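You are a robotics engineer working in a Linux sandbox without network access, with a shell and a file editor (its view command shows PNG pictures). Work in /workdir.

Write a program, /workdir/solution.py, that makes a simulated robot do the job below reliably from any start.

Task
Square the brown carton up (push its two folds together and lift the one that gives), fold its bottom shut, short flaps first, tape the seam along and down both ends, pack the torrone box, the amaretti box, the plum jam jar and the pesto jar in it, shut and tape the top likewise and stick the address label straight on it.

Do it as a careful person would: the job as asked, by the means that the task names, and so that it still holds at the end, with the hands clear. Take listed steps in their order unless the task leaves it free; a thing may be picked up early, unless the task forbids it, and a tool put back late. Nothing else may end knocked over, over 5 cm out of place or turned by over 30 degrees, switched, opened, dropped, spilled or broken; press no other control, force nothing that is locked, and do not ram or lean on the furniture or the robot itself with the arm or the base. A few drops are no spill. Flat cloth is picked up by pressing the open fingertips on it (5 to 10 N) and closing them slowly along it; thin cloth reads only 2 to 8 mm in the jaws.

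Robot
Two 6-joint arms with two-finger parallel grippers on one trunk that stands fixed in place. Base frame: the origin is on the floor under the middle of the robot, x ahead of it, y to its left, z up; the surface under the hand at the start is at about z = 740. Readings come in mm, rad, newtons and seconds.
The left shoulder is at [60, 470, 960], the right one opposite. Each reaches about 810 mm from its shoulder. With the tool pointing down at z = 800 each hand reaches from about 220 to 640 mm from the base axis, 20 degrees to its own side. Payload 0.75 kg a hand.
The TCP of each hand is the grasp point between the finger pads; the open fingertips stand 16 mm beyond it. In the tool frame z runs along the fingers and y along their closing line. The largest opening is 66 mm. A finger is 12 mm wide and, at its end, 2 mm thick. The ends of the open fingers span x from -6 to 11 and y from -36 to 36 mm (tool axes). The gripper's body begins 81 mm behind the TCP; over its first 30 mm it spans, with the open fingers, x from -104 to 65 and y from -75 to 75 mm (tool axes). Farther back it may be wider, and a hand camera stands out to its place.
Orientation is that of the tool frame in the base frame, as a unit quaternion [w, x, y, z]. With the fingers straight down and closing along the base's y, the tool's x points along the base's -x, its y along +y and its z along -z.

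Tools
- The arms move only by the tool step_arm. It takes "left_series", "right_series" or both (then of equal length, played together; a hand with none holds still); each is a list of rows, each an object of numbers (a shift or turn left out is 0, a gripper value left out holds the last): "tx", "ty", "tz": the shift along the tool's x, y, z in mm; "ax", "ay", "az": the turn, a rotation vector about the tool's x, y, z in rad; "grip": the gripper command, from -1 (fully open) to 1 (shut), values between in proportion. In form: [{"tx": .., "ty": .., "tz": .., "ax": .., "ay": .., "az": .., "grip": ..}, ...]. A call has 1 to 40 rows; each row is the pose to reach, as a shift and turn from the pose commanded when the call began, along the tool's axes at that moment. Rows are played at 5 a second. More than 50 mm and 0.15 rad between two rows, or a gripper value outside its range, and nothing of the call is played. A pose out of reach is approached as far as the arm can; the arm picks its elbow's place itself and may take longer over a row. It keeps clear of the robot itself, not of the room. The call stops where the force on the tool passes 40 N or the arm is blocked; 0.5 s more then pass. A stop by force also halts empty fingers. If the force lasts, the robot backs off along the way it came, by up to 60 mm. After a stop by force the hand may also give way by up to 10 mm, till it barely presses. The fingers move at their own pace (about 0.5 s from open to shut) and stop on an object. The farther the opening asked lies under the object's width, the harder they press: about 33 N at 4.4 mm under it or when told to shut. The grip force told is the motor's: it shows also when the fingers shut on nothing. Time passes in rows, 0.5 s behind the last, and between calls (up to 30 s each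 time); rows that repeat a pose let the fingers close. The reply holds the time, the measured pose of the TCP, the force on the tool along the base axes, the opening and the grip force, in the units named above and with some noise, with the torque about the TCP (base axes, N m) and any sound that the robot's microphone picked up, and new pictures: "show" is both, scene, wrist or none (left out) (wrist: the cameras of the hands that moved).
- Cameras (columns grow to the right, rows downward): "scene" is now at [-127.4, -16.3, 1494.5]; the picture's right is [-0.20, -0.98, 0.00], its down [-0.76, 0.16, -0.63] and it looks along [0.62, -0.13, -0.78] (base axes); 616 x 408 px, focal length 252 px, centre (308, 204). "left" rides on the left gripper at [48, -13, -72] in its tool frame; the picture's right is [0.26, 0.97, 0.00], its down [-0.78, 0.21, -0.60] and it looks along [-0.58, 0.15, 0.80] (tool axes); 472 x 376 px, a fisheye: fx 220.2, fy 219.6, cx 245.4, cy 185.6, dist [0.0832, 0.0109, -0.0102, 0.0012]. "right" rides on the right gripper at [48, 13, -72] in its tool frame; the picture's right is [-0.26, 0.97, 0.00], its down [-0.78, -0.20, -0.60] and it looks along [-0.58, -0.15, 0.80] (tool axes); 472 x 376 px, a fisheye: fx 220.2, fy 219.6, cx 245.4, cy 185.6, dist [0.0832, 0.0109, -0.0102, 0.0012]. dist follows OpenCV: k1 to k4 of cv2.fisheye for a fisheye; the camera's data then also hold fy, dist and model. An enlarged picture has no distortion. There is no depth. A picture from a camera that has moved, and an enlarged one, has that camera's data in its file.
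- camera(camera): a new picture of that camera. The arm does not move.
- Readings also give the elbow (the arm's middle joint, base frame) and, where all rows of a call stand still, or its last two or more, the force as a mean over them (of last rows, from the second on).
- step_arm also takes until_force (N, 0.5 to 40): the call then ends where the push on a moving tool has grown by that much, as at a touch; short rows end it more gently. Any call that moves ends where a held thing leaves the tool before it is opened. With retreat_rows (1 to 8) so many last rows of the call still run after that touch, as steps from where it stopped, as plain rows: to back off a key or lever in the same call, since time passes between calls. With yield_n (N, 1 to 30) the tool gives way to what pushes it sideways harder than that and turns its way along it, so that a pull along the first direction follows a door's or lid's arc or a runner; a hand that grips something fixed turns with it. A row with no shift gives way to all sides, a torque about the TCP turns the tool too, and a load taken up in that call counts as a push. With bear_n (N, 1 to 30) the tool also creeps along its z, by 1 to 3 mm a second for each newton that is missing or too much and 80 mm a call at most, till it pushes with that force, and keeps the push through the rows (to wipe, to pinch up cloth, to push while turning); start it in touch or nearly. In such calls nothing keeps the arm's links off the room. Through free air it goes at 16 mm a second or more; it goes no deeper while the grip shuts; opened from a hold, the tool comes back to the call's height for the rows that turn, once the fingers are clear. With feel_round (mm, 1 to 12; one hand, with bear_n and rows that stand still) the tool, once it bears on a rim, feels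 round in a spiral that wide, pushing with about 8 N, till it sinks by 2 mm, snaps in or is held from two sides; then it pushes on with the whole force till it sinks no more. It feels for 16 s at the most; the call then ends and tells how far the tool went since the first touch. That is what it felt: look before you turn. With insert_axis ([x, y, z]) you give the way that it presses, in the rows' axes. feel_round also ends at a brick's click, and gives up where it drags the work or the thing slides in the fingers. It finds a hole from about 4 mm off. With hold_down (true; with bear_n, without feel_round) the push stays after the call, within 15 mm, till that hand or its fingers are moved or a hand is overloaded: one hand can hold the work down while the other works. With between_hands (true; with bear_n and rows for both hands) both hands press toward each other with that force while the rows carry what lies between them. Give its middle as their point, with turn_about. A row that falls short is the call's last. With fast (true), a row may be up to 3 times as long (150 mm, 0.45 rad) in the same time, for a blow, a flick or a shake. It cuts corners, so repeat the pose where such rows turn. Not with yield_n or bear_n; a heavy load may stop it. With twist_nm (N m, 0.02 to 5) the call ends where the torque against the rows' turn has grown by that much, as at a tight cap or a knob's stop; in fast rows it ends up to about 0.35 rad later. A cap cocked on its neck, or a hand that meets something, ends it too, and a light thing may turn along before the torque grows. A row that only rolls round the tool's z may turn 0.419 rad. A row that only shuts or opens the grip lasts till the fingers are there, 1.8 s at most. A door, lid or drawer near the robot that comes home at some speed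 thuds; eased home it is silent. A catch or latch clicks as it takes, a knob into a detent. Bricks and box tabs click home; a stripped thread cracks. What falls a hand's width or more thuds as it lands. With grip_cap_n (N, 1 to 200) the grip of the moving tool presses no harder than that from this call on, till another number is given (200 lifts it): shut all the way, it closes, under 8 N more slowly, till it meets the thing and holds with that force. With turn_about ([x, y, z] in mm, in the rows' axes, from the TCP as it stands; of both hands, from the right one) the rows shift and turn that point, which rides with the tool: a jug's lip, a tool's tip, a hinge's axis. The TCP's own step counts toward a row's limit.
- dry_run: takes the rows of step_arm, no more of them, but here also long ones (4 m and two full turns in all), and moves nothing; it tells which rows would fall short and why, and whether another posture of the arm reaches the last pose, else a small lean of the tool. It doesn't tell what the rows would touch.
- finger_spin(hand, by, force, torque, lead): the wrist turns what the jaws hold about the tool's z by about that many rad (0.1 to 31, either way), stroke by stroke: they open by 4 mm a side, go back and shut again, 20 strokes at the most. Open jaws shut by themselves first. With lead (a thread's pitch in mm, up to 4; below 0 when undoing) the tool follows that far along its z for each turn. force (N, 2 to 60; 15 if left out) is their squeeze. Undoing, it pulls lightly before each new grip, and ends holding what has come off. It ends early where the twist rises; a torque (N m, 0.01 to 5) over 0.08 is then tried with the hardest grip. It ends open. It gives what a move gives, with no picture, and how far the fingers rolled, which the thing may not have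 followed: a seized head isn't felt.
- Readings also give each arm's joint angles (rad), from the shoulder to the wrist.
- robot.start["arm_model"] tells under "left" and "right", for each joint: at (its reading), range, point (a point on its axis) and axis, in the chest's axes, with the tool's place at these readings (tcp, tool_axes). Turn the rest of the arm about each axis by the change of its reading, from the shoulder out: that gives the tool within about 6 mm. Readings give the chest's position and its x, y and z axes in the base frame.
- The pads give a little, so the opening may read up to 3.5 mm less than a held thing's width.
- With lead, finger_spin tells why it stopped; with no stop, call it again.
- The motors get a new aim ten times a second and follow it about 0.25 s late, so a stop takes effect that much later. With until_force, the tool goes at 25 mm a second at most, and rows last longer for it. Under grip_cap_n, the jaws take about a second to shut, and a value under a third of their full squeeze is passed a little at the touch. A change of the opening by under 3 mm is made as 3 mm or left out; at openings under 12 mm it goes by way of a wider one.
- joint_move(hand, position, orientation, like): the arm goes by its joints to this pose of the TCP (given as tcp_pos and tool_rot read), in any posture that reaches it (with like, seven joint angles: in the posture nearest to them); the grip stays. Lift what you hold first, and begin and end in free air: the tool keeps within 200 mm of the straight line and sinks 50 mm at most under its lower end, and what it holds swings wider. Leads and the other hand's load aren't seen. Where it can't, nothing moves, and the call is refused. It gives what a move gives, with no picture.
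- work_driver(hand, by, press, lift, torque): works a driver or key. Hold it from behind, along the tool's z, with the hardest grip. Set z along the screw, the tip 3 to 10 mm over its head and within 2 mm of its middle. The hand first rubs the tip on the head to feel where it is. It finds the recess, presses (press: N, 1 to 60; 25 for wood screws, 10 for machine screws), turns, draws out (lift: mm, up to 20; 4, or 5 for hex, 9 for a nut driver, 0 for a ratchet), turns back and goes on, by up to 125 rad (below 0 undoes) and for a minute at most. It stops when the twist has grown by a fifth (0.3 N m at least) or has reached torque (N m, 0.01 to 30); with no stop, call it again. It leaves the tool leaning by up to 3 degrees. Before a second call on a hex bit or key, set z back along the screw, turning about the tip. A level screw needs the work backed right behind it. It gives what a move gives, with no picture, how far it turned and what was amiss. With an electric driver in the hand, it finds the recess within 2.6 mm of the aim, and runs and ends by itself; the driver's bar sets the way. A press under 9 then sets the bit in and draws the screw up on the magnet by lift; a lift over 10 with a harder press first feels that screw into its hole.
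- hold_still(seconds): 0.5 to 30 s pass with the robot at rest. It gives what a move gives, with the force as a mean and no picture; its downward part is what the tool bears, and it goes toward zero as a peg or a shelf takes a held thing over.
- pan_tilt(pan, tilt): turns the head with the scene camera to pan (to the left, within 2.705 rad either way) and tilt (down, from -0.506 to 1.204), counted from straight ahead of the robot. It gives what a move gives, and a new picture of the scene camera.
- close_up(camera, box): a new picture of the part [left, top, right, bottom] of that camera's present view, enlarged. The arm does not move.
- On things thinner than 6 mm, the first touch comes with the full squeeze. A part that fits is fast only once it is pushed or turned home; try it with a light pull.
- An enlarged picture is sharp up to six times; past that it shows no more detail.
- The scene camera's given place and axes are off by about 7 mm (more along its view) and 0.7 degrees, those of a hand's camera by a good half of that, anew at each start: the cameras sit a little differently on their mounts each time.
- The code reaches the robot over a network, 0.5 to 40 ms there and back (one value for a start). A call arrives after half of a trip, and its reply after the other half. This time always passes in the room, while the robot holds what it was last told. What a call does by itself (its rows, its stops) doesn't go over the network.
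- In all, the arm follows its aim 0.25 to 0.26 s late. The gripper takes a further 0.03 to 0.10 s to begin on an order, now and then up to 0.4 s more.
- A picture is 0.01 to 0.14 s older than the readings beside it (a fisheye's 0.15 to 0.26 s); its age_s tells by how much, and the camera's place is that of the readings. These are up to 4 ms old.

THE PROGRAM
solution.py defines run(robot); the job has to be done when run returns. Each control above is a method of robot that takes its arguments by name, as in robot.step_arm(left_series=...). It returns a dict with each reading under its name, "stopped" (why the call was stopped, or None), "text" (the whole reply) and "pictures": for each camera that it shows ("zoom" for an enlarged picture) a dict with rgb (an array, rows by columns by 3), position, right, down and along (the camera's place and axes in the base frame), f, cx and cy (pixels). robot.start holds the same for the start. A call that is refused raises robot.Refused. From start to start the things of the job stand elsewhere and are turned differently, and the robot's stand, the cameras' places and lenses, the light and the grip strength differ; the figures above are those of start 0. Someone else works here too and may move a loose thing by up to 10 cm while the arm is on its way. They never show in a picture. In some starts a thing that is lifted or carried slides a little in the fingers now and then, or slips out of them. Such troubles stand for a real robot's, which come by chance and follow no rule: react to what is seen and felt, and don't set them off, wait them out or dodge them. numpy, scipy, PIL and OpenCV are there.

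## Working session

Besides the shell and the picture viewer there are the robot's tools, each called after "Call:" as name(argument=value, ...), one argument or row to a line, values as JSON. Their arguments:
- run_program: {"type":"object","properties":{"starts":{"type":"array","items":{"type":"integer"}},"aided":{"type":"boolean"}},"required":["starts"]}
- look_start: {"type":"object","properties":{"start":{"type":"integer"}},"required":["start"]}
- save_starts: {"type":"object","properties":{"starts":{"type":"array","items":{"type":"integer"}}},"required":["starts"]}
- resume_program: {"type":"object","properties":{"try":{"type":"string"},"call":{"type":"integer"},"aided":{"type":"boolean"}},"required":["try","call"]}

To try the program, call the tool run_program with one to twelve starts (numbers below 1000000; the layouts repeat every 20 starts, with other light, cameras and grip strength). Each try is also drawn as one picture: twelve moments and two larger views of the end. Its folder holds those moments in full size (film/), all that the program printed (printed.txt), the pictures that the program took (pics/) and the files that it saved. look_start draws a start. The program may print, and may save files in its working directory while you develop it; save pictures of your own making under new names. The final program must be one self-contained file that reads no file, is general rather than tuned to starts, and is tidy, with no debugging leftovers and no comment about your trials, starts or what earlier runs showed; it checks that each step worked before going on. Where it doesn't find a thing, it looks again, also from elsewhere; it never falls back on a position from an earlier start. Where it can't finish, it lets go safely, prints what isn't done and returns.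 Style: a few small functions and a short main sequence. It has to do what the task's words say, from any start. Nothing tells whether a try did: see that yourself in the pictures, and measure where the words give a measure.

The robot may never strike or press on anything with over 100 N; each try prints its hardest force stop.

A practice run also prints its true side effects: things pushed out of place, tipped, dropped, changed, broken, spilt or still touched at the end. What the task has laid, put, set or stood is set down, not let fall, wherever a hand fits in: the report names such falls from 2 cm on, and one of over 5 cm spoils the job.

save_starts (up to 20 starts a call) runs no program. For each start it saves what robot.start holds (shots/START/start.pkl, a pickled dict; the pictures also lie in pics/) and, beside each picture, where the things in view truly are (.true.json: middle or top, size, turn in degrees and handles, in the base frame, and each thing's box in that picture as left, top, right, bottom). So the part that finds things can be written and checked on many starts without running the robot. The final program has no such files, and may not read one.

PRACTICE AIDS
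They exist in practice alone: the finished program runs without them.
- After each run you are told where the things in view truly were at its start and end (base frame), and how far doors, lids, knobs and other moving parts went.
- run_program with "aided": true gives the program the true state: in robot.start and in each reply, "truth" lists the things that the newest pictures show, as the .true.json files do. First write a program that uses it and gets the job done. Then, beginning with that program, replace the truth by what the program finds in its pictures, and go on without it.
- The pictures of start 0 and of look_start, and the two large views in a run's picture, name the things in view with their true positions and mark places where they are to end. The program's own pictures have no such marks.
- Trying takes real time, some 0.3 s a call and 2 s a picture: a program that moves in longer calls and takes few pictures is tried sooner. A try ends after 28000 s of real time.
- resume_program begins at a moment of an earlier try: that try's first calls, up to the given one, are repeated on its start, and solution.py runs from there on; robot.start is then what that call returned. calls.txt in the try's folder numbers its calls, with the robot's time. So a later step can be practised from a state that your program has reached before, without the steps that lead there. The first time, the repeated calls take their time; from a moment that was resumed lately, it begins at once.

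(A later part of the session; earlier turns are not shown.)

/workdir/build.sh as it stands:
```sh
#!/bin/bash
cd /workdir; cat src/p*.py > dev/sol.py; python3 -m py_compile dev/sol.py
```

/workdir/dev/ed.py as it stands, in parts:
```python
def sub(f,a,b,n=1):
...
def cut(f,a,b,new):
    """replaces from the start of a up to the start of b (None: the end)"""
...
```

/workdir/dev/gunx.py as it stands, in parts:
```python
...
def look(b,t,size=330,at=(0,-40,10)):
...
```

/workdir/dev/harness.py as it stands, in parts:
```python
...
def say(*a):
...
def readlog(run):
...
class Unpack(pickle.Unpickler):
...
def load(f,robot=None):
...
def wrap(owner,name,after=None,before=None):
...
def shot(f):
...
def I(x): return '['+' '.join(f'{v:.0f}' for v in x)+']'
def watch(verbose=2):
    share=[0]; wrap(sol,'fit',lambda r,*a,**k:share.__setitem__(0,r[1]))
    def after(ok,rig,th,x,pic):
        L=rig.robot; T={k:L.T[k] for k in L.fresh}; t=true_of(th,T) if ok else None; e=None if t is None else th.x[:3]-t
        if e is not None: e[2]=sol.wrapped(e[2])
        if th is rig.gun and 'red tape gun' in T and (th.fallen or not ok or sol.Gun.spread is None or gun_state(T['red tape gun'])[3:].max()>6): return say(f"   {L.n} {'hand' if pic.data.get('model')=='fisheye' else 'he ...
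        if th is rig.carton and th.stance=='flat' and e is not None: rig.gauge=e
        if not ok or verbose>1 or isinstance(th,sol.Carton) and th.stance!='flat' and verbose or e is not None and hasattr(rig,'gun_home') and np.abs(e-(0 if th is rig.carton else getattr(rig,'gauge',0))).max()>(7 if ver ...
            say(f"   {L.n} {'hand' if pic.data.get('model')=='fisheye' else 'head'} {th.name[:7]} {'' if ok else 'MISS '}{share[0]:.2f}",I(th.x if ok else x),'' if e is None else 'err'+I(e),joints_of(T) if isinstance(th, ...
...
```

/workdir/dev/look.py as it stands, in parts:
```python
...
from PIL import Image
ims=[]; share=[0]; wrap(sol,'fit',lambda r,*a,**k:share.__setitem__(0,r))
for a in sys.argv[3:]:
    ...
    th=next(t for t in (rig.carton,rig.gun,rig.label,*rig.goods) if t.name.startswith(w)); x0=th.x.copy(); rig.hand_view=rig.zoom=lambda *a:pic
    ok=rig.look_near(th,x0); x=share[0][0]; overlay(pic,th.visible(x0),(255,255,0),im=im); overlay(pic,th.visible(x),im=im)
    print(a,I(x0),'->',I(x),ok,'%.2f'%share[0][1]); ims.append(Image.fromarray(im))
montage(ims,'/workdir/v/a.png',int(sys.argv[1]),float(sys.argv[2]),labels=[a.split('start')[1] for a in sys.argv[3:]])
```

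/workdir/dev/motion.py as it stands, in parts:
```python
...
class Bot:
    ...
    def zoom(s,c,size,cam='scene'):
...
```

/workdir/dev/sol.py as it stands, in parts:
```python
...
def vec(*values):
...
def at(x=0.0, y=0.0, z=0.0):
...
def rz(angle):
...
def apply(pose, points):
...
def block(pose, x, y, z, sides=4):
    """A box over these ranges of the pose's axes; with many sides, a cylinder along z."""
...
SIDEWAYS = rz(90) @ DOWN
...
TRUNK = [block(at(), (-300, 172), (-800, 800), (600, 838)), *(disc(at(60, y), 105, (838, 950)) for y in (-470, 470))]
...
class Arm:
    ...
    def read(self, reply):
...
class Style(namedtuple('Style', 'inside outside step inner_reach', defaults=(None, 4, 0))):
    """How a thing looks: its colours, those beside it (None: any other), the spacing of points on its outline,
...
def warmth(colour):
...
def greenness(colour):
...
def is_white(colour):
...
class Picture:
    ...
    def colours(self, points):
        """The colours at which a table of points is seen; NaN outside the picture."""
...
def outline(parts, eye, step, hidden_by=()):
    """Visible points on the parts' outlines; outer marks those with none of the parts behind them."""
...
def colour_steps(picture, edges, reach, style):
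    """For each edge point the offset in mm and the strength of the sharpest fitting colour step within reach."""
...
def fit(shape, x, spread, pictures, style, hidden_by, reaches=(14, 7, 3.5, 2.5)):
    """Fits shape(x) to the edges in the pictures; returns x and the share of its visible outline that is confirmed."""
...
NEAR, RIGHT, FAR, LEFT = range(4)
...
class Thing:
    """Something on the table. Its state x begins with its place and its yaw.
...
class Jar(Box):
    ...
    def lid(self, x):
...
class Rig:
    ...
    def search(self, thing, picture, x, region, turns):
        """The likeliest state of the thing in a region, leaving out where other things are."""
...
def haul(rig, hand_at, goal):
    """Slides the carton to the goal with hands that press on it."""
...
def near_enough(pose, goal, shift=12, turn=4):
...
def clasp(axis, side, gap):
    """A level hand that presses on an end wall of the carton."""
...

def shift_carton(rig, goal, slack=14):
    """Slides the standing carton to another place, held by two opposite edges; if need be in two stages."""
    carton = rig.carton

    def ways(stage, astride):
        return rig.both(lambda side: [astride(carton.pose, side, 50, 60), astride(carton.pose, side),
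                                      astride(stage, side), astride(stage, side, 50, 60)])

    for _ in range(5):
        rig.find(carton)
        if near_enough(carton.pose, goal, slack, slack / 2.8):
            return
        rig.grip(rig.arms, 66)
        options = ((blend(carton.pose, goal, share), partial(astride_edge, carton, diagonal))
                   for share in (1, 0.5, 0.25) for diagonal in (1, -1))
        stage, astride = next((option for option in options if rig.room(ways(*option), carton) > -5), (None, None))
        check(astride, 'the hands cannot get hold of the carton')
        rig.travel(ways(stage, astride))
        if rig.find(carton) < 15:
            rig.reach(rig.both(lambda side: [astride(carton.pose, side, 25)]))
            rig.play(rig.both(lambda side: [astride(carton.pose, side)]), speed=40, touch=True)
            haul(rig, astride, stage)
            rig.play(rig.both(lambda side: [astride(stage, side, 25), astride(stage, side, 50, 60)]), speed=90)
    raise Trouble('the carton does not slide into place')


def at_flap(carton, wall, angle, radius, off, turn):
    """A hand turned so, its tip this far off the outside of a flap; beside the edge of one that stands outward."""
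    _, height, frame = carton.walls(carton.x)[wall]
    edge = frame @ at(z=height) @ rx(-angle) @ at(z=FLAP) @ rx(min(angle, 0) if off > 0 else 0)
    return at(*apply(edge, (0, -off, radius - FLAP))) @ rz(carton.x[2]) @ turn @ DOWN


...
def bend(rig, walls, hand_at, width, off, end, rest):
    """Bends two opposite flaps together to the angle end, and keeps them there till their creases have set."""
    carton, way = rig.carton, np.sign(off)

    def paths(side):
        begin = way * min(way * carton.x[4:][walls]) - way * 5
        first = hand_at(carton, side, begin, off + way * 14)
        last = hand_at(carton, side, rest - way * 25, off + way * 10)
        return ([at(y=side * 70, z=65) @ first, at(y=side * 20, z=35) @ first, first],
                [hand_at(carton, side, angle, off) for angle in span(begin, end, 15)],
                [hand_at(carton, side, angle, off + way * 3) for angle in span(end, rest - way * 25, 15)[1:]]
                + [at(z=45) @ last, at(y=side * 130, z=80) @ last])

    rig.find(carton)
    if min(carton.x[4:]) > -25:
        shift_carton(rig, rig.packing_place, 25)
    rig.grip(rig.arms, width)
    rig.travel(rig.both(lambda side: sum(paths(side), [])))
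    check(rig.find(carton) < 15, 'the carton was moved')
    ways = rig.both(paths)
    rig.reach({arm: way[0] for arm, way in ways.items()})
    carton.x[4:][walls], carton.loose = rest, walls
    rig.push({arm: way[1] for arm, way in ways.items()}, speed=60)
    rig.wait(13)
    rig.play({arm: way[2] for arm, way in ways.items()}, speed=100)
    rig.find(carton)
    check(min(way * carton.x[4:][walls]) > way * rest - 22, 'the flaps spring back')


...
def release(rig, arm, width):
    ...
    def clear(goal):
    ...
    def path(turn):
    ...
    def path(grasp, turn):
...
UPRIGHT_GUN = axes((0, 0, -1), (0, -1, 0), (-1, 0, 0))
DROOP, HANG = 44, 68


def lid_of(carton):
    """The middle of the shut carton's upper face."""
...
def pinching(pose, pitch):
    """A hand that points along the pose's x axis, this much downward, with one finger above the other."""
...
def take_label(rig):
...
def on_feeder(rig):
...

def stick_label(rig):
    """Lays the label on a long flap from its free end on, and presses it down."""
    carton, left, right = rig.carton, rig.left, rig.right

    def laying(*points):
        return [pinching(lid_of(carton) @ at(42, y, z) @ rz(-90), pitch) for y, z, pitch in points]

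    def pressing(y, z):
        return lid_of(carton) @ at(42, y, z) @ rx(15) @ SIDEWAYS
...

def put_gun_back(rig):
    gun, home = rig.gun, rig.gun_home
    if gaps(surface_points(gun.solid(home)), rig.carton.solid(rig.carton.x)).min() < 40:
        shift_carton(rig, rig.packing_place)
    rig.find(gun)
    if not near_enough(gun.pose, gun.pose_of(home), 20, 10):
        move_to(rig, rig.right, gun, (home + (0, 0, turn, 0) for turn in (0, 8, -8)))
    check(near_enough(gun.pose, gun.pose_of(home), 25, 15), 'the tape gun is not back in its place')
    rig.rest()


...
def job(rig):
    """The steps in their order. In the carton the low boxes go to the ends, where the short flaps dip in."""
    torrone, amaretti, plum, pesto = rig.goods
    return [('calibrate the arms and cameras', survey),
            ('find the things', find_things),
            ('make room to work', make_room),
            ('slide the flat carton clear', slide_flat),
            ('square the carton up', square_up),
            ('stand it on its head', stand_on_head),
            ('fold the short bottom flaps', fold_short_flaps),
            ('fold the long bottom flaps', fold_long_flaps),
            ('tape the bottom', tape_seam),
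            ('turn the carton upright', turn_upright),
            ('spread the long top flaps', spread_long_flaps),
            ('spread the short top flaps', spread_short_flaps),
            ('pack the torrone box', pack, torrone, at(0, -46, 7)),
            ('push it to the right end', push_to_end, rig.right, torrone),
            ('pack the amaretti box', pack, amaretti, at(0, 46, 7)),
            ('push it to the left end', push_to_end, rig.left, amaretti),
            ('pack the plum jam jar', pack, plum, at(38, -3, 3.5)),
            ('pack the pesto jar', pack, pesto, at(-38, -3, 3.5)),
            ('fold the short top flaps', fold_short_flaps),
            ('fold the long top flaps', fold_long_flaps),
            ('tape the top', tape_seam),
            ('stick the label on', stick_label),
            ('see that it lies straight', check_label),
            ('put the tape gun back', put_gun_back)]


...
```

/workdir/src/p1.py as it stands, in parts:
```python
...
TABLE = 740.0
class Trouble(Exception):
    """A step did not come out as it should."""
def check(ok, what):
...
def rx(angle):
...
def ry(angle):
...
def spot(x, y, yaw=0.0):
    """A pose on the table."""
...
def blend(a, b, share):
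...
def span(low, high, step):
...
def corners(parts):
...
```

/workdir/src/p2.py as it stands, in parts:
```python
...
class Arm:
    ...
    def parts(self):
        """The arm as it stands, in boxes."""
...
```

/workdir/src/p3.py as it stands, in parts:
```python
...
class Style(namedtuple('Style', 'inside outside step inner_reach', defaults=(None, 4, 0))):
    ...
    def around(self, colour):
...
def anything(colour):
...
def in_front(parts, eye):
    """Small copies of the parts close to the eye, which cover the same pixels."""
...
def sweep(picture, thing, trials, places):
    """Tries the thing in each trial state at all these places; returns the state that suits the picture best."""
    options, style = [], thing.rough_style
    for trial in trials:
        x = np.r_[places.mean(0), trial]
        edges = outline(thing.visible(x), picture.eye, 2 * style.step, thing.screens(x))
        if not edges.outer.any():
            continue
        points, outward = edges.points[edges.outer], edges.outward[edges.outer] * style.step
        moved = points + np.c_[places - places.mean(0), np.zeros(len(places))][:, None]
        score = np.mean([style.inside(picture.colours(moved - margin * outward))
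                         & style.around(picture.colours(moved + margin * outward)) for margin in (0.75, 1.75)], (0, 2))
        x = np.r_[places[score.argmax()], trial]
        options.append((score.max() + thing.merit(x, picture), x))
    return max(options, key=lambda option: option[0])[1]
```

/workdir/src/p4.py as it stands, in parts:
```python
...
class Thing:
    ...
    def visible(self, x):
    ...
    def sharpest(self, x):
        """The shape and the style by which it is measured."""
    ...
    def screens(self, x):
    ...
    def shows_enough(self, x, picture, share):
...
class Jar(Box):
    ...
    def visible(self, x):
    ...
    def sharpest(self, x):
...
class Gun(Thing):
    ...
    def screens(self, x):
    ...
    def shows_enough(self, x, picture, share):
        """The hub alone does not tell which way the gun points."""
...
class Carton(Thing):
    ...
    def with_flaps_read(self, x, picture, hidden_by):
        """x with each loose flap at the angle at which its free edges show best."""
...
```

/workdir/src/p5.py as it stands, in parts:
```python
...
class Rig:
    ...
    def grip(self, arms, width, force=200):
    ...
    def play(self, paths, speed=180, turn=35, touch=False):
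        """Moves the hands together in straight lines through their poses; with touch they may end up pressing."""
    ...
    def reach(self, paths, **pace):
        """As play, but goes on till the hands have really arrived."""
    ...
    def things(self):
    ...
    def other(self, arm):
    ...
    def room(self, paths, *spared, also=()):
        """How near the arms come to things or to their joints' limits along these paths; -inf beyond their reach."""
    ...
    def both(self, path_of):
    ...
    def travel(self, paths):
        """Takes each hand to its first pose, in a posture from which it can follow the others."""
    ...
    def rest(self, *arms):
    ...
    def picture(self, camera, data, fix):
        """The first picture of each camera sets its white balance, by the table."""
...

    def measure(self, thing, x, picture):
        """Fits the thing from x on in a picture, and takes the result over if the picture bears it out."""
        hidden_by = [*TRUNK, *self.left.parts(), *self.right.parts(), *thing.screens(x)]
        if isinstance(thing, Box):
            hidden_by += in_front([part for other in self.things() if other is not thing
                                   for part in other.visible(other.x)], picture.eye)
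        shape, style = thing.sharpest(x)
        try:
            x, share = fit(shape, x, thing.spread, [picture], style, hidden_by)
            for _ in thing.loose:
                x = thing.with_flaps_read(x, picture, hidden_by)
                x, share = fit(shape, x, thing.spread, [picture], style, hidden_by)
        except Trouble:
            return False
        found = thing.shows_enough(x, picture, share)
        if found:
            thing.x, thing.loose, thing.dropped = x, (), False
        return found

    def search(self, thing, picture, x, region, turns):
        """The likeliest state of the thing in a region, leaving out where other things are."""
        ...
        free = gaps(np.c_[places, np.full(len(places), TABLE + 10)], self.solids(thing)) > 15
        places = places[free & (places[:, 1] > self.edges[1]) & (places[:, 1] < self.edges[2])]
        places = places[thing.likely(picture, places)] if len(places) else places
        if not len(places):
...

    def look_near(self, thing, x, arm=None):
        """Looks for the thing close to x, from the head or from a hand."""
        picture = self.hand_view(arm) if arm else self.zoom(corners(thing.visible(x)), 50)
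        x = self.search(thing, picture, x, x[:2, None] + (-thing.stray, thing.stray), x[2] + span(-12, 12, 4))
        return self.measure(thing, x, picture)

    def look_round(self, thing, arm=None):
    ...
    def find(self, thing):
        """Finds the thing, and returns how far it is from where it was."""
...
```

```bash
cd /workdir; cat > dev/labelf.py <<'E'
import sys; sys.path.insert(0,'/workdir/dev')
from harness import *
from sol import *
import re
for run in sorted(sum([glob.glob('/workdir/runs/'+a+'*') for a in sys.argv[1:]],[])):
    t=open(run+'/say.txt').read(); m=re.search(r'== 21 call (\d+)',t)
    if not m: continue
    L=[e for e in readlog(run) if int(m[1])-22<e[0]<=int(m[1])]; k=max(i for i,e in enumerate(L) if 'grip' in e[2].get('left_series',[{}])[0])
    rig=load(run+'/ck_21.pkl')['rig']; c=load(run+'/ck_22.pkl')['rig'].carton.x if os.path.exists(run+'/ck_22.pkl') else rig.carton.x; lid=lid_of(rig.carton); out=[]
    for e in L[k-1:k+3]:
        d=e[3]; rig.left.read(d); out.append(I(apply(inv(lid)@rig.left.pose,(0,0,0))[1:])+'F'+I(lid[:3,:3].T@d['left_wrist_force'])+f"w{d['left_gripper_width']:.0f}")
    print(run[-3:],*out,'rF',I([e[3]['right_wrist_force'][2] for e in L[k-1:k+7]]),'moved',I((c-rig.carton.x)[:3]))
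E
python3 dev/labelf.py 094 097 098
```

```text
109 [39 10]F[-0 -9 4]w0 [41 6]F[1 -6 4]w9 [88 6]F[-0 -8 -2]w10 [163 72]F[-1 -6 -3]w10 rF [16 16 16 17 18 18 16 16] moved [-1 3 0]
114 [39 11]F[1 4 9]w0 [38 13]F[-1 -4 -0]w10 [88 6]F[-0 -10 -2]w10 [166 71]F[-1 -6 -4]w10 rF [23 20 19 19 19 18 18 18] moved [-1 1 -0]
117 [40 10]F[1 -3 6]w0 [38 14]F[-0 -2 0]w10 [86 6]F[-1 -9 -2]w10 [165 69]F[0 -6 -4]w10 rF [20 21 19 19 20 17 19 17] moved [-0 2 0]
119 [40 10]F[0 -3 5]w0 [41 5]F[0 -2 6]w9 [88 6]F[-0 -9 -1]w10 [162 67]F[-1 -5 -4]w10 rF [17 16 15 16 17 21 20 16] moved [-0 2 0]
204 [39 10]F[1 -2 6]w0 [39 11]F[-2 -3 0]w10 [83 7]F[-1 -9 -2]w10 [163 77]F[-0 -6 -5]w10 rF [19 19 18 19 19 19 20 16] moved [0 1 0]
204 [39 12]F[0 7 9]w0 [39 11]F[0 -2 -1]w10 [87 6]F[-1 -9 -2]w10 [164 72]F[1 -7 -4]w10 rF [21 22 21 20 20 21 19 19] moved [-0 2 0]
212 [40 11]F[1 -2 6]w0 [41 6]F[1 -2 5]w9 [87 6]F[-0 -9 -2]w10 [160 76]F[1 -6 -3]w10 rF [17 15 15 17 17 17 17 16] moved [-1 2 0]
213 [39 11]F[0 6 8]w0 [39 11]F[-1 -3 -1]w10 [85 6]F[0 -9 -2]w10 [162 73]F[-0 -7 -3]w10 rF [19 19 19 20 20 20 19 18] moved [-0 1 0]
214 [39 11]F[1 -1 7]w0 [39 12]F[-1 -2 -0]w10 [86 7]F[-1 -9 -2]w10 [160 77]F[-0 -7 -3]w10 rF [21 20 20 20 21 20 21 19] moved [-1 2 -0]
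215 [40 10]F[2 -7 3]w1 [41 6]F[2 -6 5]w9 [87 7]F[0 -8 -1]w10 [162 72]F[0 -7 -3]w11 rF [19 17 19 17 20 18 17 16] moved [-1 3 1]
216 [40 10]F[-0 -6 6]w0 [41 4]F[-0 -3 5]w10 [88 5]F[-1 -9 -2]w10 [162 75]F[-1 -7 -3]w10 rF [16 14 16 16 17 18 18 16] moved [-0 2 0]
217 [40 10]F[2 5 9]w1 [41 5]F[1 2 8]w9 [86 6]F[-1 -9 -2]w10 [160 72]F[-0 -6 -4]w11 rF [18 19 18 19 18 18 19 16] moved [-0 2 0]
220 [39 10]F[-1 -6 7]w0 [39 11]F[-0 -2 0]w10 [88 5]F[-0 -9 -2]w10 [164 68]F[-0 -7 -4]w10 rF [19 20 19 19 20 20 20 18] moved [-0 1 1]
221 [41 8]F[1 -4 4]w1 [42 6]F[0 -6 6]w9 [85 6]F[-1 -22 -6]w9 [166 62]F[-0 -9 -5]w10 rF [18 17 12 3 3 14 18 13] moved [0 0 0]
222 [40 9]F[-0 -3 6]w0 [40 10]F[0 -2 1]w10 [87 5]F[-1 -8 -2]w10 [161 71]F[0 -5 -3]w10 rF [21 21 21 22 19 21 19 19] moved [-0 1 0]
```

```bash
cd /workdir; cat dev/ed.py; cat > dev/labeltest.py <<'E'
import sys; sys.path.insert(0,'/workdir/dev')
from harness import *
from sol import *
import re
def paler(c): return is_white(c)
for run in sorted(sum([glob.glob('/workdir/runs/'+a+'*') for a in sys.argv[1:]],[])):
    t=open(run+'/say.txt').read(); m=re.search(r'== 21 call (\d+)',t)
    if not m: continue
    F=[f for f in sorted(glob.glob(run+'/shots/*.pkl')) if int(f[-8:-4])>int(m[1])]; f=F[3 if '221' in run else 1]; d=shot(f); rig=d['rig']; pic=d['pic']
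    def label(x): return [block(lid_of(rig.carton) @ at(*x[:2]) @ rz(x[2]), (-38, 38), (-57, 57), (0, 0.2))]
    out=[]
    for st in (Style(is_white,is_card),Style(is_white,is_lit_card),Style(is_white)):
        for x0 in (vec(42,0,0),vec(42,0,12)):
            x,s=fit(label,x0,Thing.spread,[pic],st,[]); out.append(I(x)+'%.2f'%s)
    c=pic.colours(apply(lid_of(rig.carton),[(70,0,0),(45,-80,0)])[None])[0]
    print(run[-3:],*out,I(c[0]),I(c[1]))
E
python3 dev/labeltest.py 094 097 098
```

```text
def sub(f,a,b,n=1):
    f=f if '/' in f else f'/workdir/src/{f}.py'; s=open(f).read(); assert a in s,(f,a); assert n==0 or s.count(a)==1,('ambiguous',f,a); open(f,'w').write(s.replace(a,b))
def cut(f,a,b,new):
    """replaces from the start of a up to the start of b (None: the end)"""
    f=f if '/' in f else f'/workdir/src/{f}.py'; s=open(f).read(); i=s.index(a); j=len(s) if b is None else s.index(b,i+1); open(f,'w').write(s[:i]+new+s[j:])
109 [43 -7 0]0.81 [43 -7 0]0.81 [43 -7 0]0.82 [43 -7 0]0.82 [43 -7 0]1.00 [43 -7 0]1.00 [168 106 100] [134 107 74]
114 [45 -5 1]0.49 [45 -5 1]0.49 [46 -5 0]0.69 [46 -5 0]0.69 [46 -5 0]0.80 [46 -5 0]0.80 [231 228 225] [178 153 112]
117 [44 -7 0]0.70 [44 -7 0]0.70 [44 -7 0]0.70 [44 -7 0]0.70 [45 -7 0]1.00 [45 -7 0]1.00 [148 65 59] [143 112 76]
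119 [43 -5 1]0.72 [43 -5 1]0.72 [43 -5 0]0.72 [43 -5 1]0.72 [44 -5 1]1.00 [44 -5 1]1.00 [236 246 258] [177 142 99]
204 [43 -2 -0]0.99 [43 -2 -0]0.99 [43 -2 -0]0.99 [43 -2 -0]0.99 [43 -2 -0]1.00 [43 -2 -0]1.00 [216 212 204] [140 111 78]
204 [42 -4 -0]1.00 [42 -4 -0]1.00 [42 -4 -0]1.00 [42 -4 -0]1.00 [42 -4 -0]1.00 [42 -4 -0]1.00 [217 214 206] [139 112 78]
212 [43 -5 -0]1.00 [43 -5 -0]1.00 [43 -5 -0]1.00 [43 -5 -0]1.00 [43 -5 -0]1.00 [43 -5 -0]1.00 [242 230 231] [167 139 95]
213 [42 -1 -1]1.00 [42 -1 -1]1.00 [42 -1 -1]1.00 [42 -1 -1]1.00 [42 -1 -1]1.00 [42 -1 -1]1.00 [250 253 256] [175 145 100]
214 [45 -5 0]0.70 [45 -5 0]0.70 [45 -5 0]0.70 [45 -5 0]0.70 [45 -5 0]1.00 [45 -5 0]1.00 [228 221 222] [168 140 97]
215 [46 -4 -0]0.70 [46 -4 -0]0.70 [46 -4 -0]0.70 [46 -4 -0]0.70 [46 -4 -0]1.00 [46 -4 -0]1.00 [249 253 257] [196 165 117]
216 [45 -8 0]0.70 [45 -8 0]0.70 [45 -8 0]0.70 [45 -8 0]0.70 [45 -8 0]1.00 [45 -8 0]1.00 [252 230 224] [184 149 104]
217 [43 -3 0]0.77 [43 -3 0]0.77 [43 -3 -0]0.85 [43 -3 0]0.87 [43 -3 0]1.00 [43 -3 0]1.00 [259 257 246] [187 157 115]
220 [42 -5 -1]1.00 [42 -5 -1]1.00 [42 -5 -1]1.00 [42 -5 -1]1.00 [42 -5 -1]1.00 [42 -5 -1]1.00 [241 246 239] [151 124 85]
221 [40 -3 -1]0.29 [15 -3 -0]0.47 [42 -3 -1]0.77 [42 -3 -1]0.77 [45 -3 0]0.60 [45 -3 0]0.60 [249 254 256] [210 181 136]
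222 [45 -2 -1]0.68 [45 -2 -1]0.68 [45 -2 -1]0.70 [45 -2 -1]0.70 [45 -2 -1]0.96 [45 -2 -1]0.96 [245 254 263] [181 154 110]
```

```bash
cd /workdir; cat > /tmp/e.py <<'E'
import sys; sys.path.insert(0,'/workdir/dev')
from ed import *
sub('p3','''        score = np.mean([style.inside(picture.colours(moved - margin * outward))
                         & style.around(picture.colours(moved + margin * outward)) for margin in (0.75, 1.75)], (0, 2))
''','''        score = np.mean([suits(picture.colours(moved - margin * outward), picture.colours(moved + margin * outward))
                         for margin in (0.75, 1.75)], (0, 2))
''')
sub('p3','''    options, style = [], thing.rough_style
''','''    def suits(within, beyond):
        """What lies outside the picture counts a little, so that a thing is not drawn into it."""
        return np.where(anything(within + beyond), style.inside(within) & style.around(beyond), 0.4)

    options, style = [], thing.rough_style
''')
cut('p5','    def measure(self','    def search(self','''    def surroundings(self, thing):
        """What a thing's outline may be seen against, other than the table."""
        near, right, left = self.edges
        floor = [((near - 900, near), (right - 900, left + 900)), ((near, 1500), (left, left + 900))]
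        return ([block(at(), *ends, (TABLE - 1, TABLE)) for ends in floor]
                + [part for other in self.things() if other is not thing for part in other.visible(other.x)])

    def fitted(self, thing, x, picture):
        """The thing's state as fitted from x on, and the share of its outline that the picture confirms."""
        hidden_by = [*TRUNK, *self.left.parts(), *self.right.parts(), *thing.screens(x)]
        if isinstance(thing, Box):
            hidden_by += in_front(self.surroundings(thing), picture.eye)
        shape, style = thing.sharpest(x)
        try:
            x, share = fit(shape, x, thing.spread, [picture], style, hidden_by)
            for _ in thing.loose:
                x = thing.with_flaps_read(x, picture, hidden_by)
                x, share = fit(shape, x, thing.spread, [picture], style, hidden_by)
        except Trouble:
            return x, 0
        return x, share

    def measure(self, thing, guesses, picture):
        """Takes over the best of the fits from these guesses, if the picture bears it out."""
        x, share = max((self.fitted(thing, guess, picture) for guess in guesses), key=lambda option: option[1])
        found = thing.shows_enough(x, picture, share)
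        if found:
            thing.x, thing.loose, thing.dropped = x, (), False
        return found

''')
sub('p5','''        places = places[free & (places[:, 1] > self.edges[1]) & (places[:, 1] < self.edges[2])]
''','''        near, right, left = self.edges
        places = places[free & (places[:, 0] > near - 15) & (places[:, 1] > right) & (places[:, 1] < left)]
''')
sub('p5','''        x = self.search(thing, picture, x, x[:2, None] + (-thing.stray, thing.stray), x[2] + span(-12, 12, 4))
        return self.measure(thing, x, picture)
''','''        best = self.search(thing, picture, x, x[:2, None] + (-thing.stray, thing.stray), x[2] + span(-12, 12, 4))
        return self.measure(thing, [best, x] if norm(best[:2] - x[:2]) > 12 else [best], picture)
''')
# label
cut('p9','def stick_label','def put_gun_back','''def on_label(carton, y, z):
    """An open hand that presses on the label's place with both fingertips."""
    return lid_of(carton) @ LABEL_PLACE @ at(0, y, z) @ rx(15) @ SIDEWAYS


def stick_label(rig):
    """Lays the label on a long flap from its free end on, and holds that end down while the fingers let go."""
    carton, left, right = rig.carton, rig.left, rig.right

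    def laying(*points):
        return [pinching(lid_of(carton) @ LABEL_PLACE @ at(0, y, z) @ rz(-90), pitch) for y, z, pitch in points]

    shift_carton(rig, rig.taping_place, 30)
    take_label(rig)
    rig.grip([right], 36)
    rig.travel({left: laying((25, 110, 20), (41, 5, 28), (120, 80, 28)),
                right: [on_label(carton, -150, 110), on_label(carton, -45, -6)]})
    check(not on_feeder(rig), 'the label stayed on its feeder')
    rig.find(carton)
    rig.reach({left: laying((25, 75, 20))})
    rig.reach({left: laying((30, 45, 24))}, speed=30)
    rig.reach({left: laying((41, 6, 28))}, speed=30)
    rig.reach({right: [on_label(carton, -40, 20)]})
    rig.play({right: [on_label(carton, -40, -10)]}, speed=40, touch=True)
    release(rig, left, rig.label.opening)
    rig.play({left: laying((41, 9, 28), (85, 12, 28))}, speed=30)
    rig.play({left: laying((160, 80, 28))})
    rig.play({right: [on_label(carton, -40, 30), on_label(carton, -100, 120)]})


def press_label(rig):
    carton, arm = rig.carton, rig.right
    rig.rest()
    shift_carton(rig, rig.taping_place, 30)
    rig.grip([arm], 36)
    rig.travel({arm: [on_label(carton, y, z) for y, z in ((-100, 110), (-45, -6), (48, -6))]})
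    check(rig.find(carton) < 15, 'the carton was moved')
    for y in span(-40, 48, 22):
        rig.play({arm: [on_label(carton, y, 12), on_label(carton, y, -7), on_label(carton, y, 12)]},
                 speed=50, touch=True)
    rig.play({arm: [on_label(carton, 48, 40), on_label(carton, -100, 120)]})
    rig.rest(arm)
    check_label(rig)


def check_label(rig):
    def label(x):
        return [block(lid_of(rig.carton) @ LABEL_PLACE @ spot(*x) @ at(z=-TABLE), (-38, 38), (-57, 57), (0, 0.2))]

    rig.find(rig.carton)
    x = np.zeros(3)
    x, share = fit(label, x, Thing.spread, [rig.zoom(corners(label(x)), 50)], Style(is_white, is_lit_card), [])
    check(share > 0.3 and abs(x[2]) < 6, 'the label does not lie straight on the carton')


''')
sub('p9','LABEL_PLACE @ spot(*x) @ at(z=-TABLE)','LABEL_PLACE @ at(*x[:2]) @ rz(x[2])')
sub('p9','DROOP, HANG = 44, 68\n','DROOP, HANG = 44, 68\nLABEL_PLACE = at(40)\n')
sub('p9',"('see that it lies straight', check_label)","('press it down', press_label)")
# shifting with spread flaps
sub('p7','''def shift_carton(rig, goal, slack=14):
    """Slides the standing carton to another place, held by two opposite edges; if need be in two stages."""
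''','''def on_end_wall(place, side, gap=-2, z=0):
    """A level hand on an end wall of the upright carton, where long flaps that stand outward leave it room."""
    return clasp(place @ at(z=82 + z) @ ry(180), side, 112 + gap)


def shift_carton(rig, goal, slack=14):
    """Slides the standing carton to another place, held by two opposite edges or walls; if need be in stages."""
''')
cut('p7','    def ways(stage, astride):','def at_flap','''    def ways(stage, hold):
        return rig.both(lambda side: [hold(carton.pose, side, 50, 60), hold(carton.pose, side),
                                      hold(stage, side), hold(stage, side, 50, 60)])

    for _ in range(5):
        rig.find(carton)
        if near_enough(carton.pose, goal, slack, slack / 2.8):
            return
        spread = min(carton.x[4:]) < -20
        holds = [on_end_wall] if spread else [partial(astride_edge, carton, diagonal) for diagonal in (1, -1)]
        rig.grip(rig.arms, 32 if spread else 66)
        options = product((blend(carton.pose, goal, share) for share in (1, 0.5, 0.25)), holds)
        stage, hold = next((option for option in options if rig.room(ways(*option), carton) > -5), (None, None))
        check(hold, 'the hands cannot get hold of the carton')
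        rig.travel(ways(stage, hold))
        if rig.find(carton) < 15:
            rig.reach(rig.both(lambda side: [hold(carton.pose, side, 25)]))
            rig.play(rig.both(lambda side: [hold(carton.pose, side)]), speed=40, touch=True)
            haul(rig, hold, stage)
            rig.play(rig.both(lambda side: [hold(stage, side, 25), hold(stage, side, 50, 60)]), speed=90)
    raise Trouble('the carton does not slide into place')


''')
sub('p7','''    if min(carton.x[4:]) > -25:
''','''    if min(carton.x[4:][[LEFT, RIGHT]]) > -25:
''')
sub('/workdir/dev/harness.py',"def after(ok,rig,th,x,pic):\n","def after(ok,rig,th,x,pic):\n        x=x[0]\n")
E
python3 /tmp/e.py; ./build.sh; python3 dev/look.py 4 0.85 098_start218:{140:torr,261:amar,304:amar,664:amar,676:amar,688:amar,700:amar} 098_start217:592:amar 098_start220:141:torr 098_start212:144:torr 098_start214:143:torr 098_start216:{173,184}:plum 098_start213:681:pesto 098_start204:{140,151}:torr; sed -n 1,145p src/p1.py | grep -n "def \|\"\"\"" | cut -c1-150
```

```text
098_start218:140:torr [410 248 85] -> [411 239 86] True 0.62
098_start218:261:amar [497 249 -80] -> [497 249 -82] False 0.05
098_start218:304:amar [280 460 90] -> [280 457 92] True 0.51
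098_start218:664:amar [278 462 90] -> [278 459 90] True 0.54
098_start218:676:amar [278 462 90] -> [278 458 90] False 0.44
098_start218:688:amar [278 462 90] -> [278 459 90] False 0.44
098_start218:700:amar [278 462 90] -> [278 458 90] False 0.43
098_start217:592:amar [325 400 0] -> [325 400 0] False 0.00
098_start220:141:torr [370 232 -90] -> [369 232 -89] True 0.09
098_start212:144:torr [418 98 -84] -> [418 98 -84] True 0.00
098_start214:143:torr [359 196 -88] -> [357 196 -91] True 0.16
098_start216:173:plum [229 9 0 0] -> [229 9 0 0] False 0.00
098_start216:184:plum [294 -1 -0 0] -> [295 2 -0 0] True 0.22
098_start213:681:pesto [446 432 -0 0] -> [446 432 -0 0] False 0.00
098_start204:140:torr [312 146 -89] -> [313 141 -89] True 0.83
098_start204:151:torr [312 146 -89] -> [313 141 -89] True 0.78
1:"""Makes up a carton, packs it, tapes it shut and labels it.
5:"""
21:    """A step did not come out as it should."""
24:def check(ok, what):
34:def vec(*values):
38:def unit(v):
42:def at(x=0.0, y=0.0, z=0.0):
46:def turned(x=0.0, y=0.0, z=0.0):
47:    """The turn by this rotation vector."""
53:def rx(angle):
57:def ry(angle):
61:def rz(angle):
65:def axes(x, y, z, origin=(0, 0, 0)):
71:def spot(x, y, yaw=0.0):
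72:    """A pose on the table."""
76:def yaw_of(pose):
80:def apply(pose, points):
84:def difference(a, b):
85:    """Shift and turn from pose a to pose b, along the base axes."""
89:def distance(a, b):
93:def blend(a, b, share):
100:def subdivide(paths, step, angle):
101:    """Cuts paths of equally many poses into common steps of at most this length and angle."""
110:def wrapped(angle, period=360.0):
114:def block(pose, x, y, z, sides=4):
115:    """A box over these ranges of the pose's axes; with many sides, a cylinder along z."""
120:def disc(pose, radius, z):
124:def grid(*values):
128:def span(low, high, step):
132:def gaps(points, parts):
133:    """Distance of each point from the nearest part, below zero inside it."""
142:def corners(parts):
```

```bash
cd /workdir; python3 - <<'E'
import sys; sys.path.insert(0,'/workdir/dev')
from ed import *
sub('/workdir/dev/look.py',"ims=[]; share=[0]; wrap(sol,'fit',lambda r,*a,**k:share.__setitem__(0,r))","ims=[]; share=[]; wrap(sol.Rig,'fitted',lambda r,*a,**k:share.append(r))")
sub('/workdir/dev/look.py',"ok=rig.look_near(th,x0); x=share[0][0]","share.clear(); ok=rig.look_near(th,x0); share.sort(key=lambda r:-r[1]); x=share[0][0]")
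sub('/workdir/dev/look.py',"'%.2f'%share[0][1])","'%.2f'%share[0][1],'edges',I(rig.edges))")
E
python3 dev/look.py 3 1.3 098_start218:{140:torr,304:amar,676:amar} 098_start220:141:torr 098_start204:{140,151}:torr
```

```text
098_start218:140:torr [410 248 85] -> [411 239 86] True 0.62 edges [246 -852 548]
098_start218:304:amar [280 460 90] -> [280 457 92] True 0.51 edges [246 -852 548]
098_start218:676:amar [278 462 90] -> [278 458 90] False 0.44 edges [246 -852 548]
098_start220:141:torr [370 232 -90] -> [406 300 -89] True 0.50 edges [195 -848 552]
098_start204:140:torr [312 146 -89] -> [313 141 -89] True 0.83 edges [195 -848 548]
098_start204:151:torr [312 146 -89] -> [313 141 -89] True 0.78 edges [195 -848 548]
```

View /workdir/v/a.png

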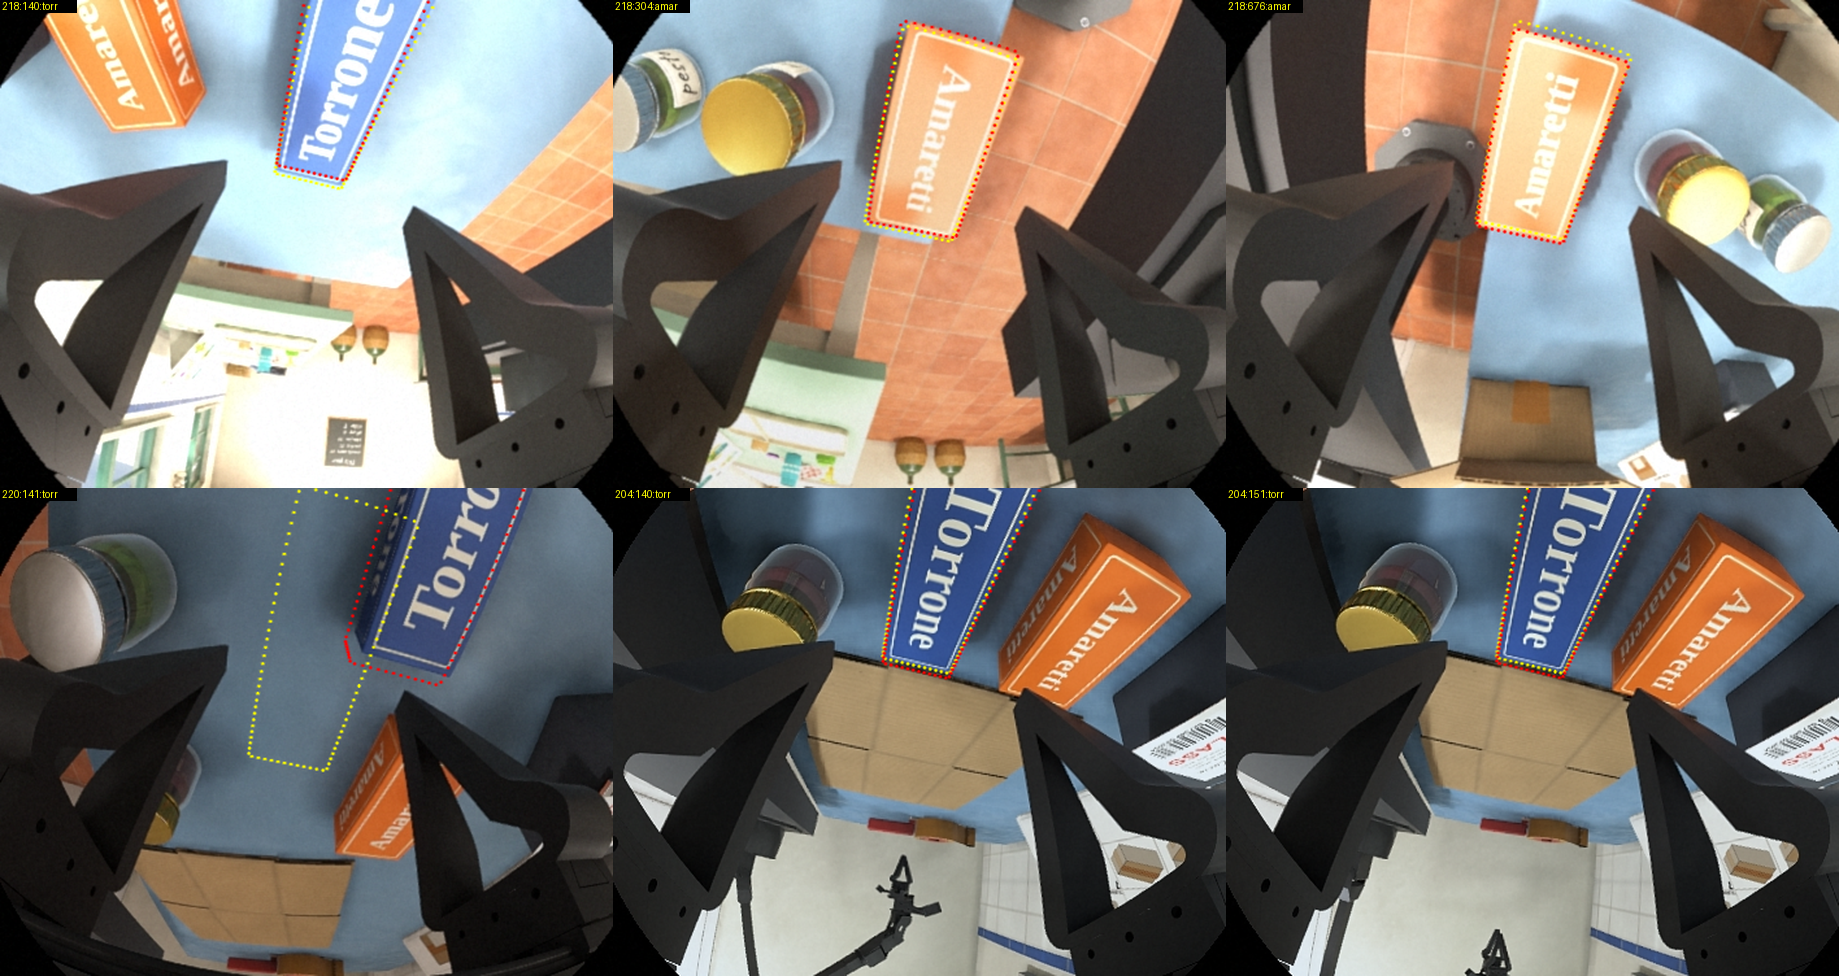

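```bash
cd /workdir; cat > /tmp/t.py <<'E'
import sys; sys.path.insert(0,'/workdir/dev')
from harness import *
from sol import *
for n,k,x in ((676,1,vec(278,458,90)),(304,1,vec(280,457,92)),(140,0,vec(411,243,86))):
    d=shot(f'runs/098_start218/shots/{n:04d}.pkl'); rig=d['rig']; pic=d['pic']; th=rig.goods[k]
    hid=[*TRUNK,*rig.left.parts(),*rig.right.parts()]+in_front(rig.surroundings(th),pic.eye)
    e=outline(th.visible(x),pic.eye,4,hid); o,s=colour_steps(pic,e,4,th.style); print(n,len(e.points),len(outline(th.visible(x),pic.eye,4).points))
    for i in range(0,len(e.points),7):
        c=pic.colours((e.points[i]+np.array([[-2],[2.5]])*e.outward[i])[None])[0]
        if np.isfinite(c).all(): print('  ',I(e.local[i]),int(e.outer[i]),'%.0f %.0f'%(o[i],s[i]),I(c[0]),I(c[1]),'w%.2f g%.2f'%(warmth(c[1]),greenness(c[1])))
E
python3 /tmp/t.py
```

```text
676 84 84
   [55 -26 18] 1 1 61 [245 173 104] [153 176 198] w-0.25 g0.01
   [55 2 18] 1 1 80 [244 241 213] [133 142 158] w-0.17 g-0.02
   [53 27 18] 1 -4 0 [245 236 187] [218 142 102] w0.73 g-0.05
   [26 27 18] 1 -4 0 [245 232 183] [204 131 92] w0.76 g-0.05
   [-2 28 18] 1 -4 0 [244 219 168] [147 91 65] w0.77 g-0.07
   [-29 28 18] 1 -4 0 [244 210 158] [89 71 67] w0.27 g-0.08
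   [-55 26 18] 1 -4 0 [241 194 140] [90 53 40] w0.75 g-0.11
   [-55 -2 18] 1 0 40 [236 200 160] [160 192 224] w-0.33 g0.01
   [-53 -27 18] 1 0 41 [240 194 149] [148 175 202] w-0.30 g0.01
   [-26 -27 18] 1 1 45 [242 209 161] [125 136 152] w-0.19 g-0.01
   [2 -28 18] 1 -4 0 [244 219 170] [107 104 116] w-0.08 g-0.07
   [29 -28 18] 1 -4 0 [244 204 146] [102 101 109] w-0.06 g-0.04
304 55 84
   [55 -26 18] 1 0 43 [230 153 100] [149 174 196] w-0.27 g0.01
   [55 2 18] 1 2 29 [241 219 185] [178 199 218] w-0.19 g0.01
   [-55 22 18] 1 -4 0 [237 171 118] [175 110 76] w0.79 g-0.05
   [-55 -6 18] 1 -1 68 [240 162 104] [121 140 160] w-0.27 g0.01
   [-49 -27 18] 1 -4 71 [115 126 141] [127 152 171] w-0.29 g0.03
   [-22 -27 18] 1 -4 0 [122 89 78] [81 81 90] w-0.11 g-0.05
   [6 -28 18] 1 -4 0 [191 146 109] [82 78 84] w-0.01 g-0.06
   [33 -28 18] 1 -0 43 [228 166 117] [128 145 163] w-0.23 g0.01
140 106 106
   [65 -21 15] 1 1 53 [126 170 250] [206 253 262] w-0.23 g0.08
   [65 6 15] 1 -2 44 [180 219 259] [207 251 262] w-0.23 g0.08
   [55 22 15] 1 -4 31 [158 196 250] [214 255 262] w-0.20 g0.07
   [28 22 15] 1 -4 63 [177 211 254] [192 228 257] w-0.28 g0.03
   [0 22 15] 1 -4 78 [207 234 259] [182 217 247] w-0.30 g0.02
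   [-28 22 15] 1 -3 82 [226 247 261] [181 219 251] w-0.32 g0.02
   [-20 -22 15] 1 -1 78 [119 167 246] [102 123 142] w-0.32 g0.02
   [8 -22 15] 1 -1 43 [104 138 211] [99 119 139] w-0.33 g0.02
   [35 -22 15] 1 0 26 [109 142 215] [139 173 196] w-0.33 g0.05
   [63 -23 15] 1 0 59 [125 169 249] [207 255 262] w-0.23 g0.09
```

```bash
cd /workdir; cat dev/goodsdata.py; cd dev; timeout 550 python3 goodstest.py 094 097 2>&1 | tail -12 | cut -c1-600
```

```text
"""collects pictures with the true places of the goods (in the program's frame, roughly)"""
import sys; sys.path.insert(0,'/workdir/dev')
from harness import *
from sol import *
def data(pat=('056*','084*','082*','080*')):
    for p in pat:
      for run in sorted(glob.glob('/workdir/runs/'+p)):
        for f in sorted(glob.glob(run+'/shots/*.pkl')):
            d=load(f); rig=d['rig']
            if not rig.head_errors.any() or not any(g.name in d['T'] for g in rig.goods): continue
            d=shot(f); d['f']=f; d['kind']='hand' if d['data'].get('model')=='fisheye' else 'over' if d['data']['f']<300 else 'zoom'; yield d
if __name__=='__main__':
    S={}
    for d in data():
        for g in d['rig'].goods:
            t=d['T'].get(g.name)
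            if not t or t['centre'][2]>775 or d['rig'].carton.stance!='flat': continue
            P=at(*t['centre'][:2],TABLE+g.size[2])@rz(t['yaw']); pts=apply(P,grid(span(-.3,.3,.1)*g.size[0],span(-.25,.25,.1)*g.size[1],[0]))
            if (first_hit(d['pic'].eye,pts,[TRUNK,*d['rig'].left.parts(),*d['rig'].right.parts()])<1).any() or (d['kind']=='hand' and norm(pts[0]-d['pic'].eye)>260): continue
            c=d['pic'].colours(pts[None])[0]
            if not np.isfinite(c).all(): continue
            w=warmth(c); k=np.argsort(w)[{'t':len(w)//5,'a':-len(w)//5}.get(g.name[0],len(w)//2)]
            S.setdefault((g.name[:4],d['kind']=='hand'),[]).append([w[k],greenness(c[k]),*c[k]])
    np.set_printoptions(precision=2)
    for k,v in sorted(S.items()): print(k,len(v),*[np.percentile(v,p,0) for p in(1,10,50,90,99)],sep=' ')
094_114 0477 pest hand MISS 0.12; 094_114 0489 pest hand MISS 0.12; 094_119 0230 amar hand MISS 0.08; 
('amar', 'hand') 28 [1.1 0.5 0.4] [1.9 1.1 0.9] share [0 0 8]
('amar', 'zoom') 12 [1.1 1.  0.4] [2.6 2.7 0.6] share [0 0 24]
('pest', 'hand') 27 [0.5 0.5 0. ] [2.  1.5 0. ] share [8 11 17]
('pest', 'zoom') 10 [0.7 1.8 0. ] [1.8 2.7 0. ] share [0 4 18]
('plum', 'hand') 25 [1.5 0.4 0. ] [2.8 1.9 0. ] share [2 10 20]
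('plum', 'zoom') 11 [0.9 1.3 0. ] [3.  2.4 0. ] share [0 4 34]
('torr', 'hand') 29 [1.6 0.9 0.2] [3.  2.1 0.9] share [0 2 18]
('torr', 'zoom') 13 [1.3 0.8 0.2] [2.1 2.8 0.8] share [1 6 33]
```

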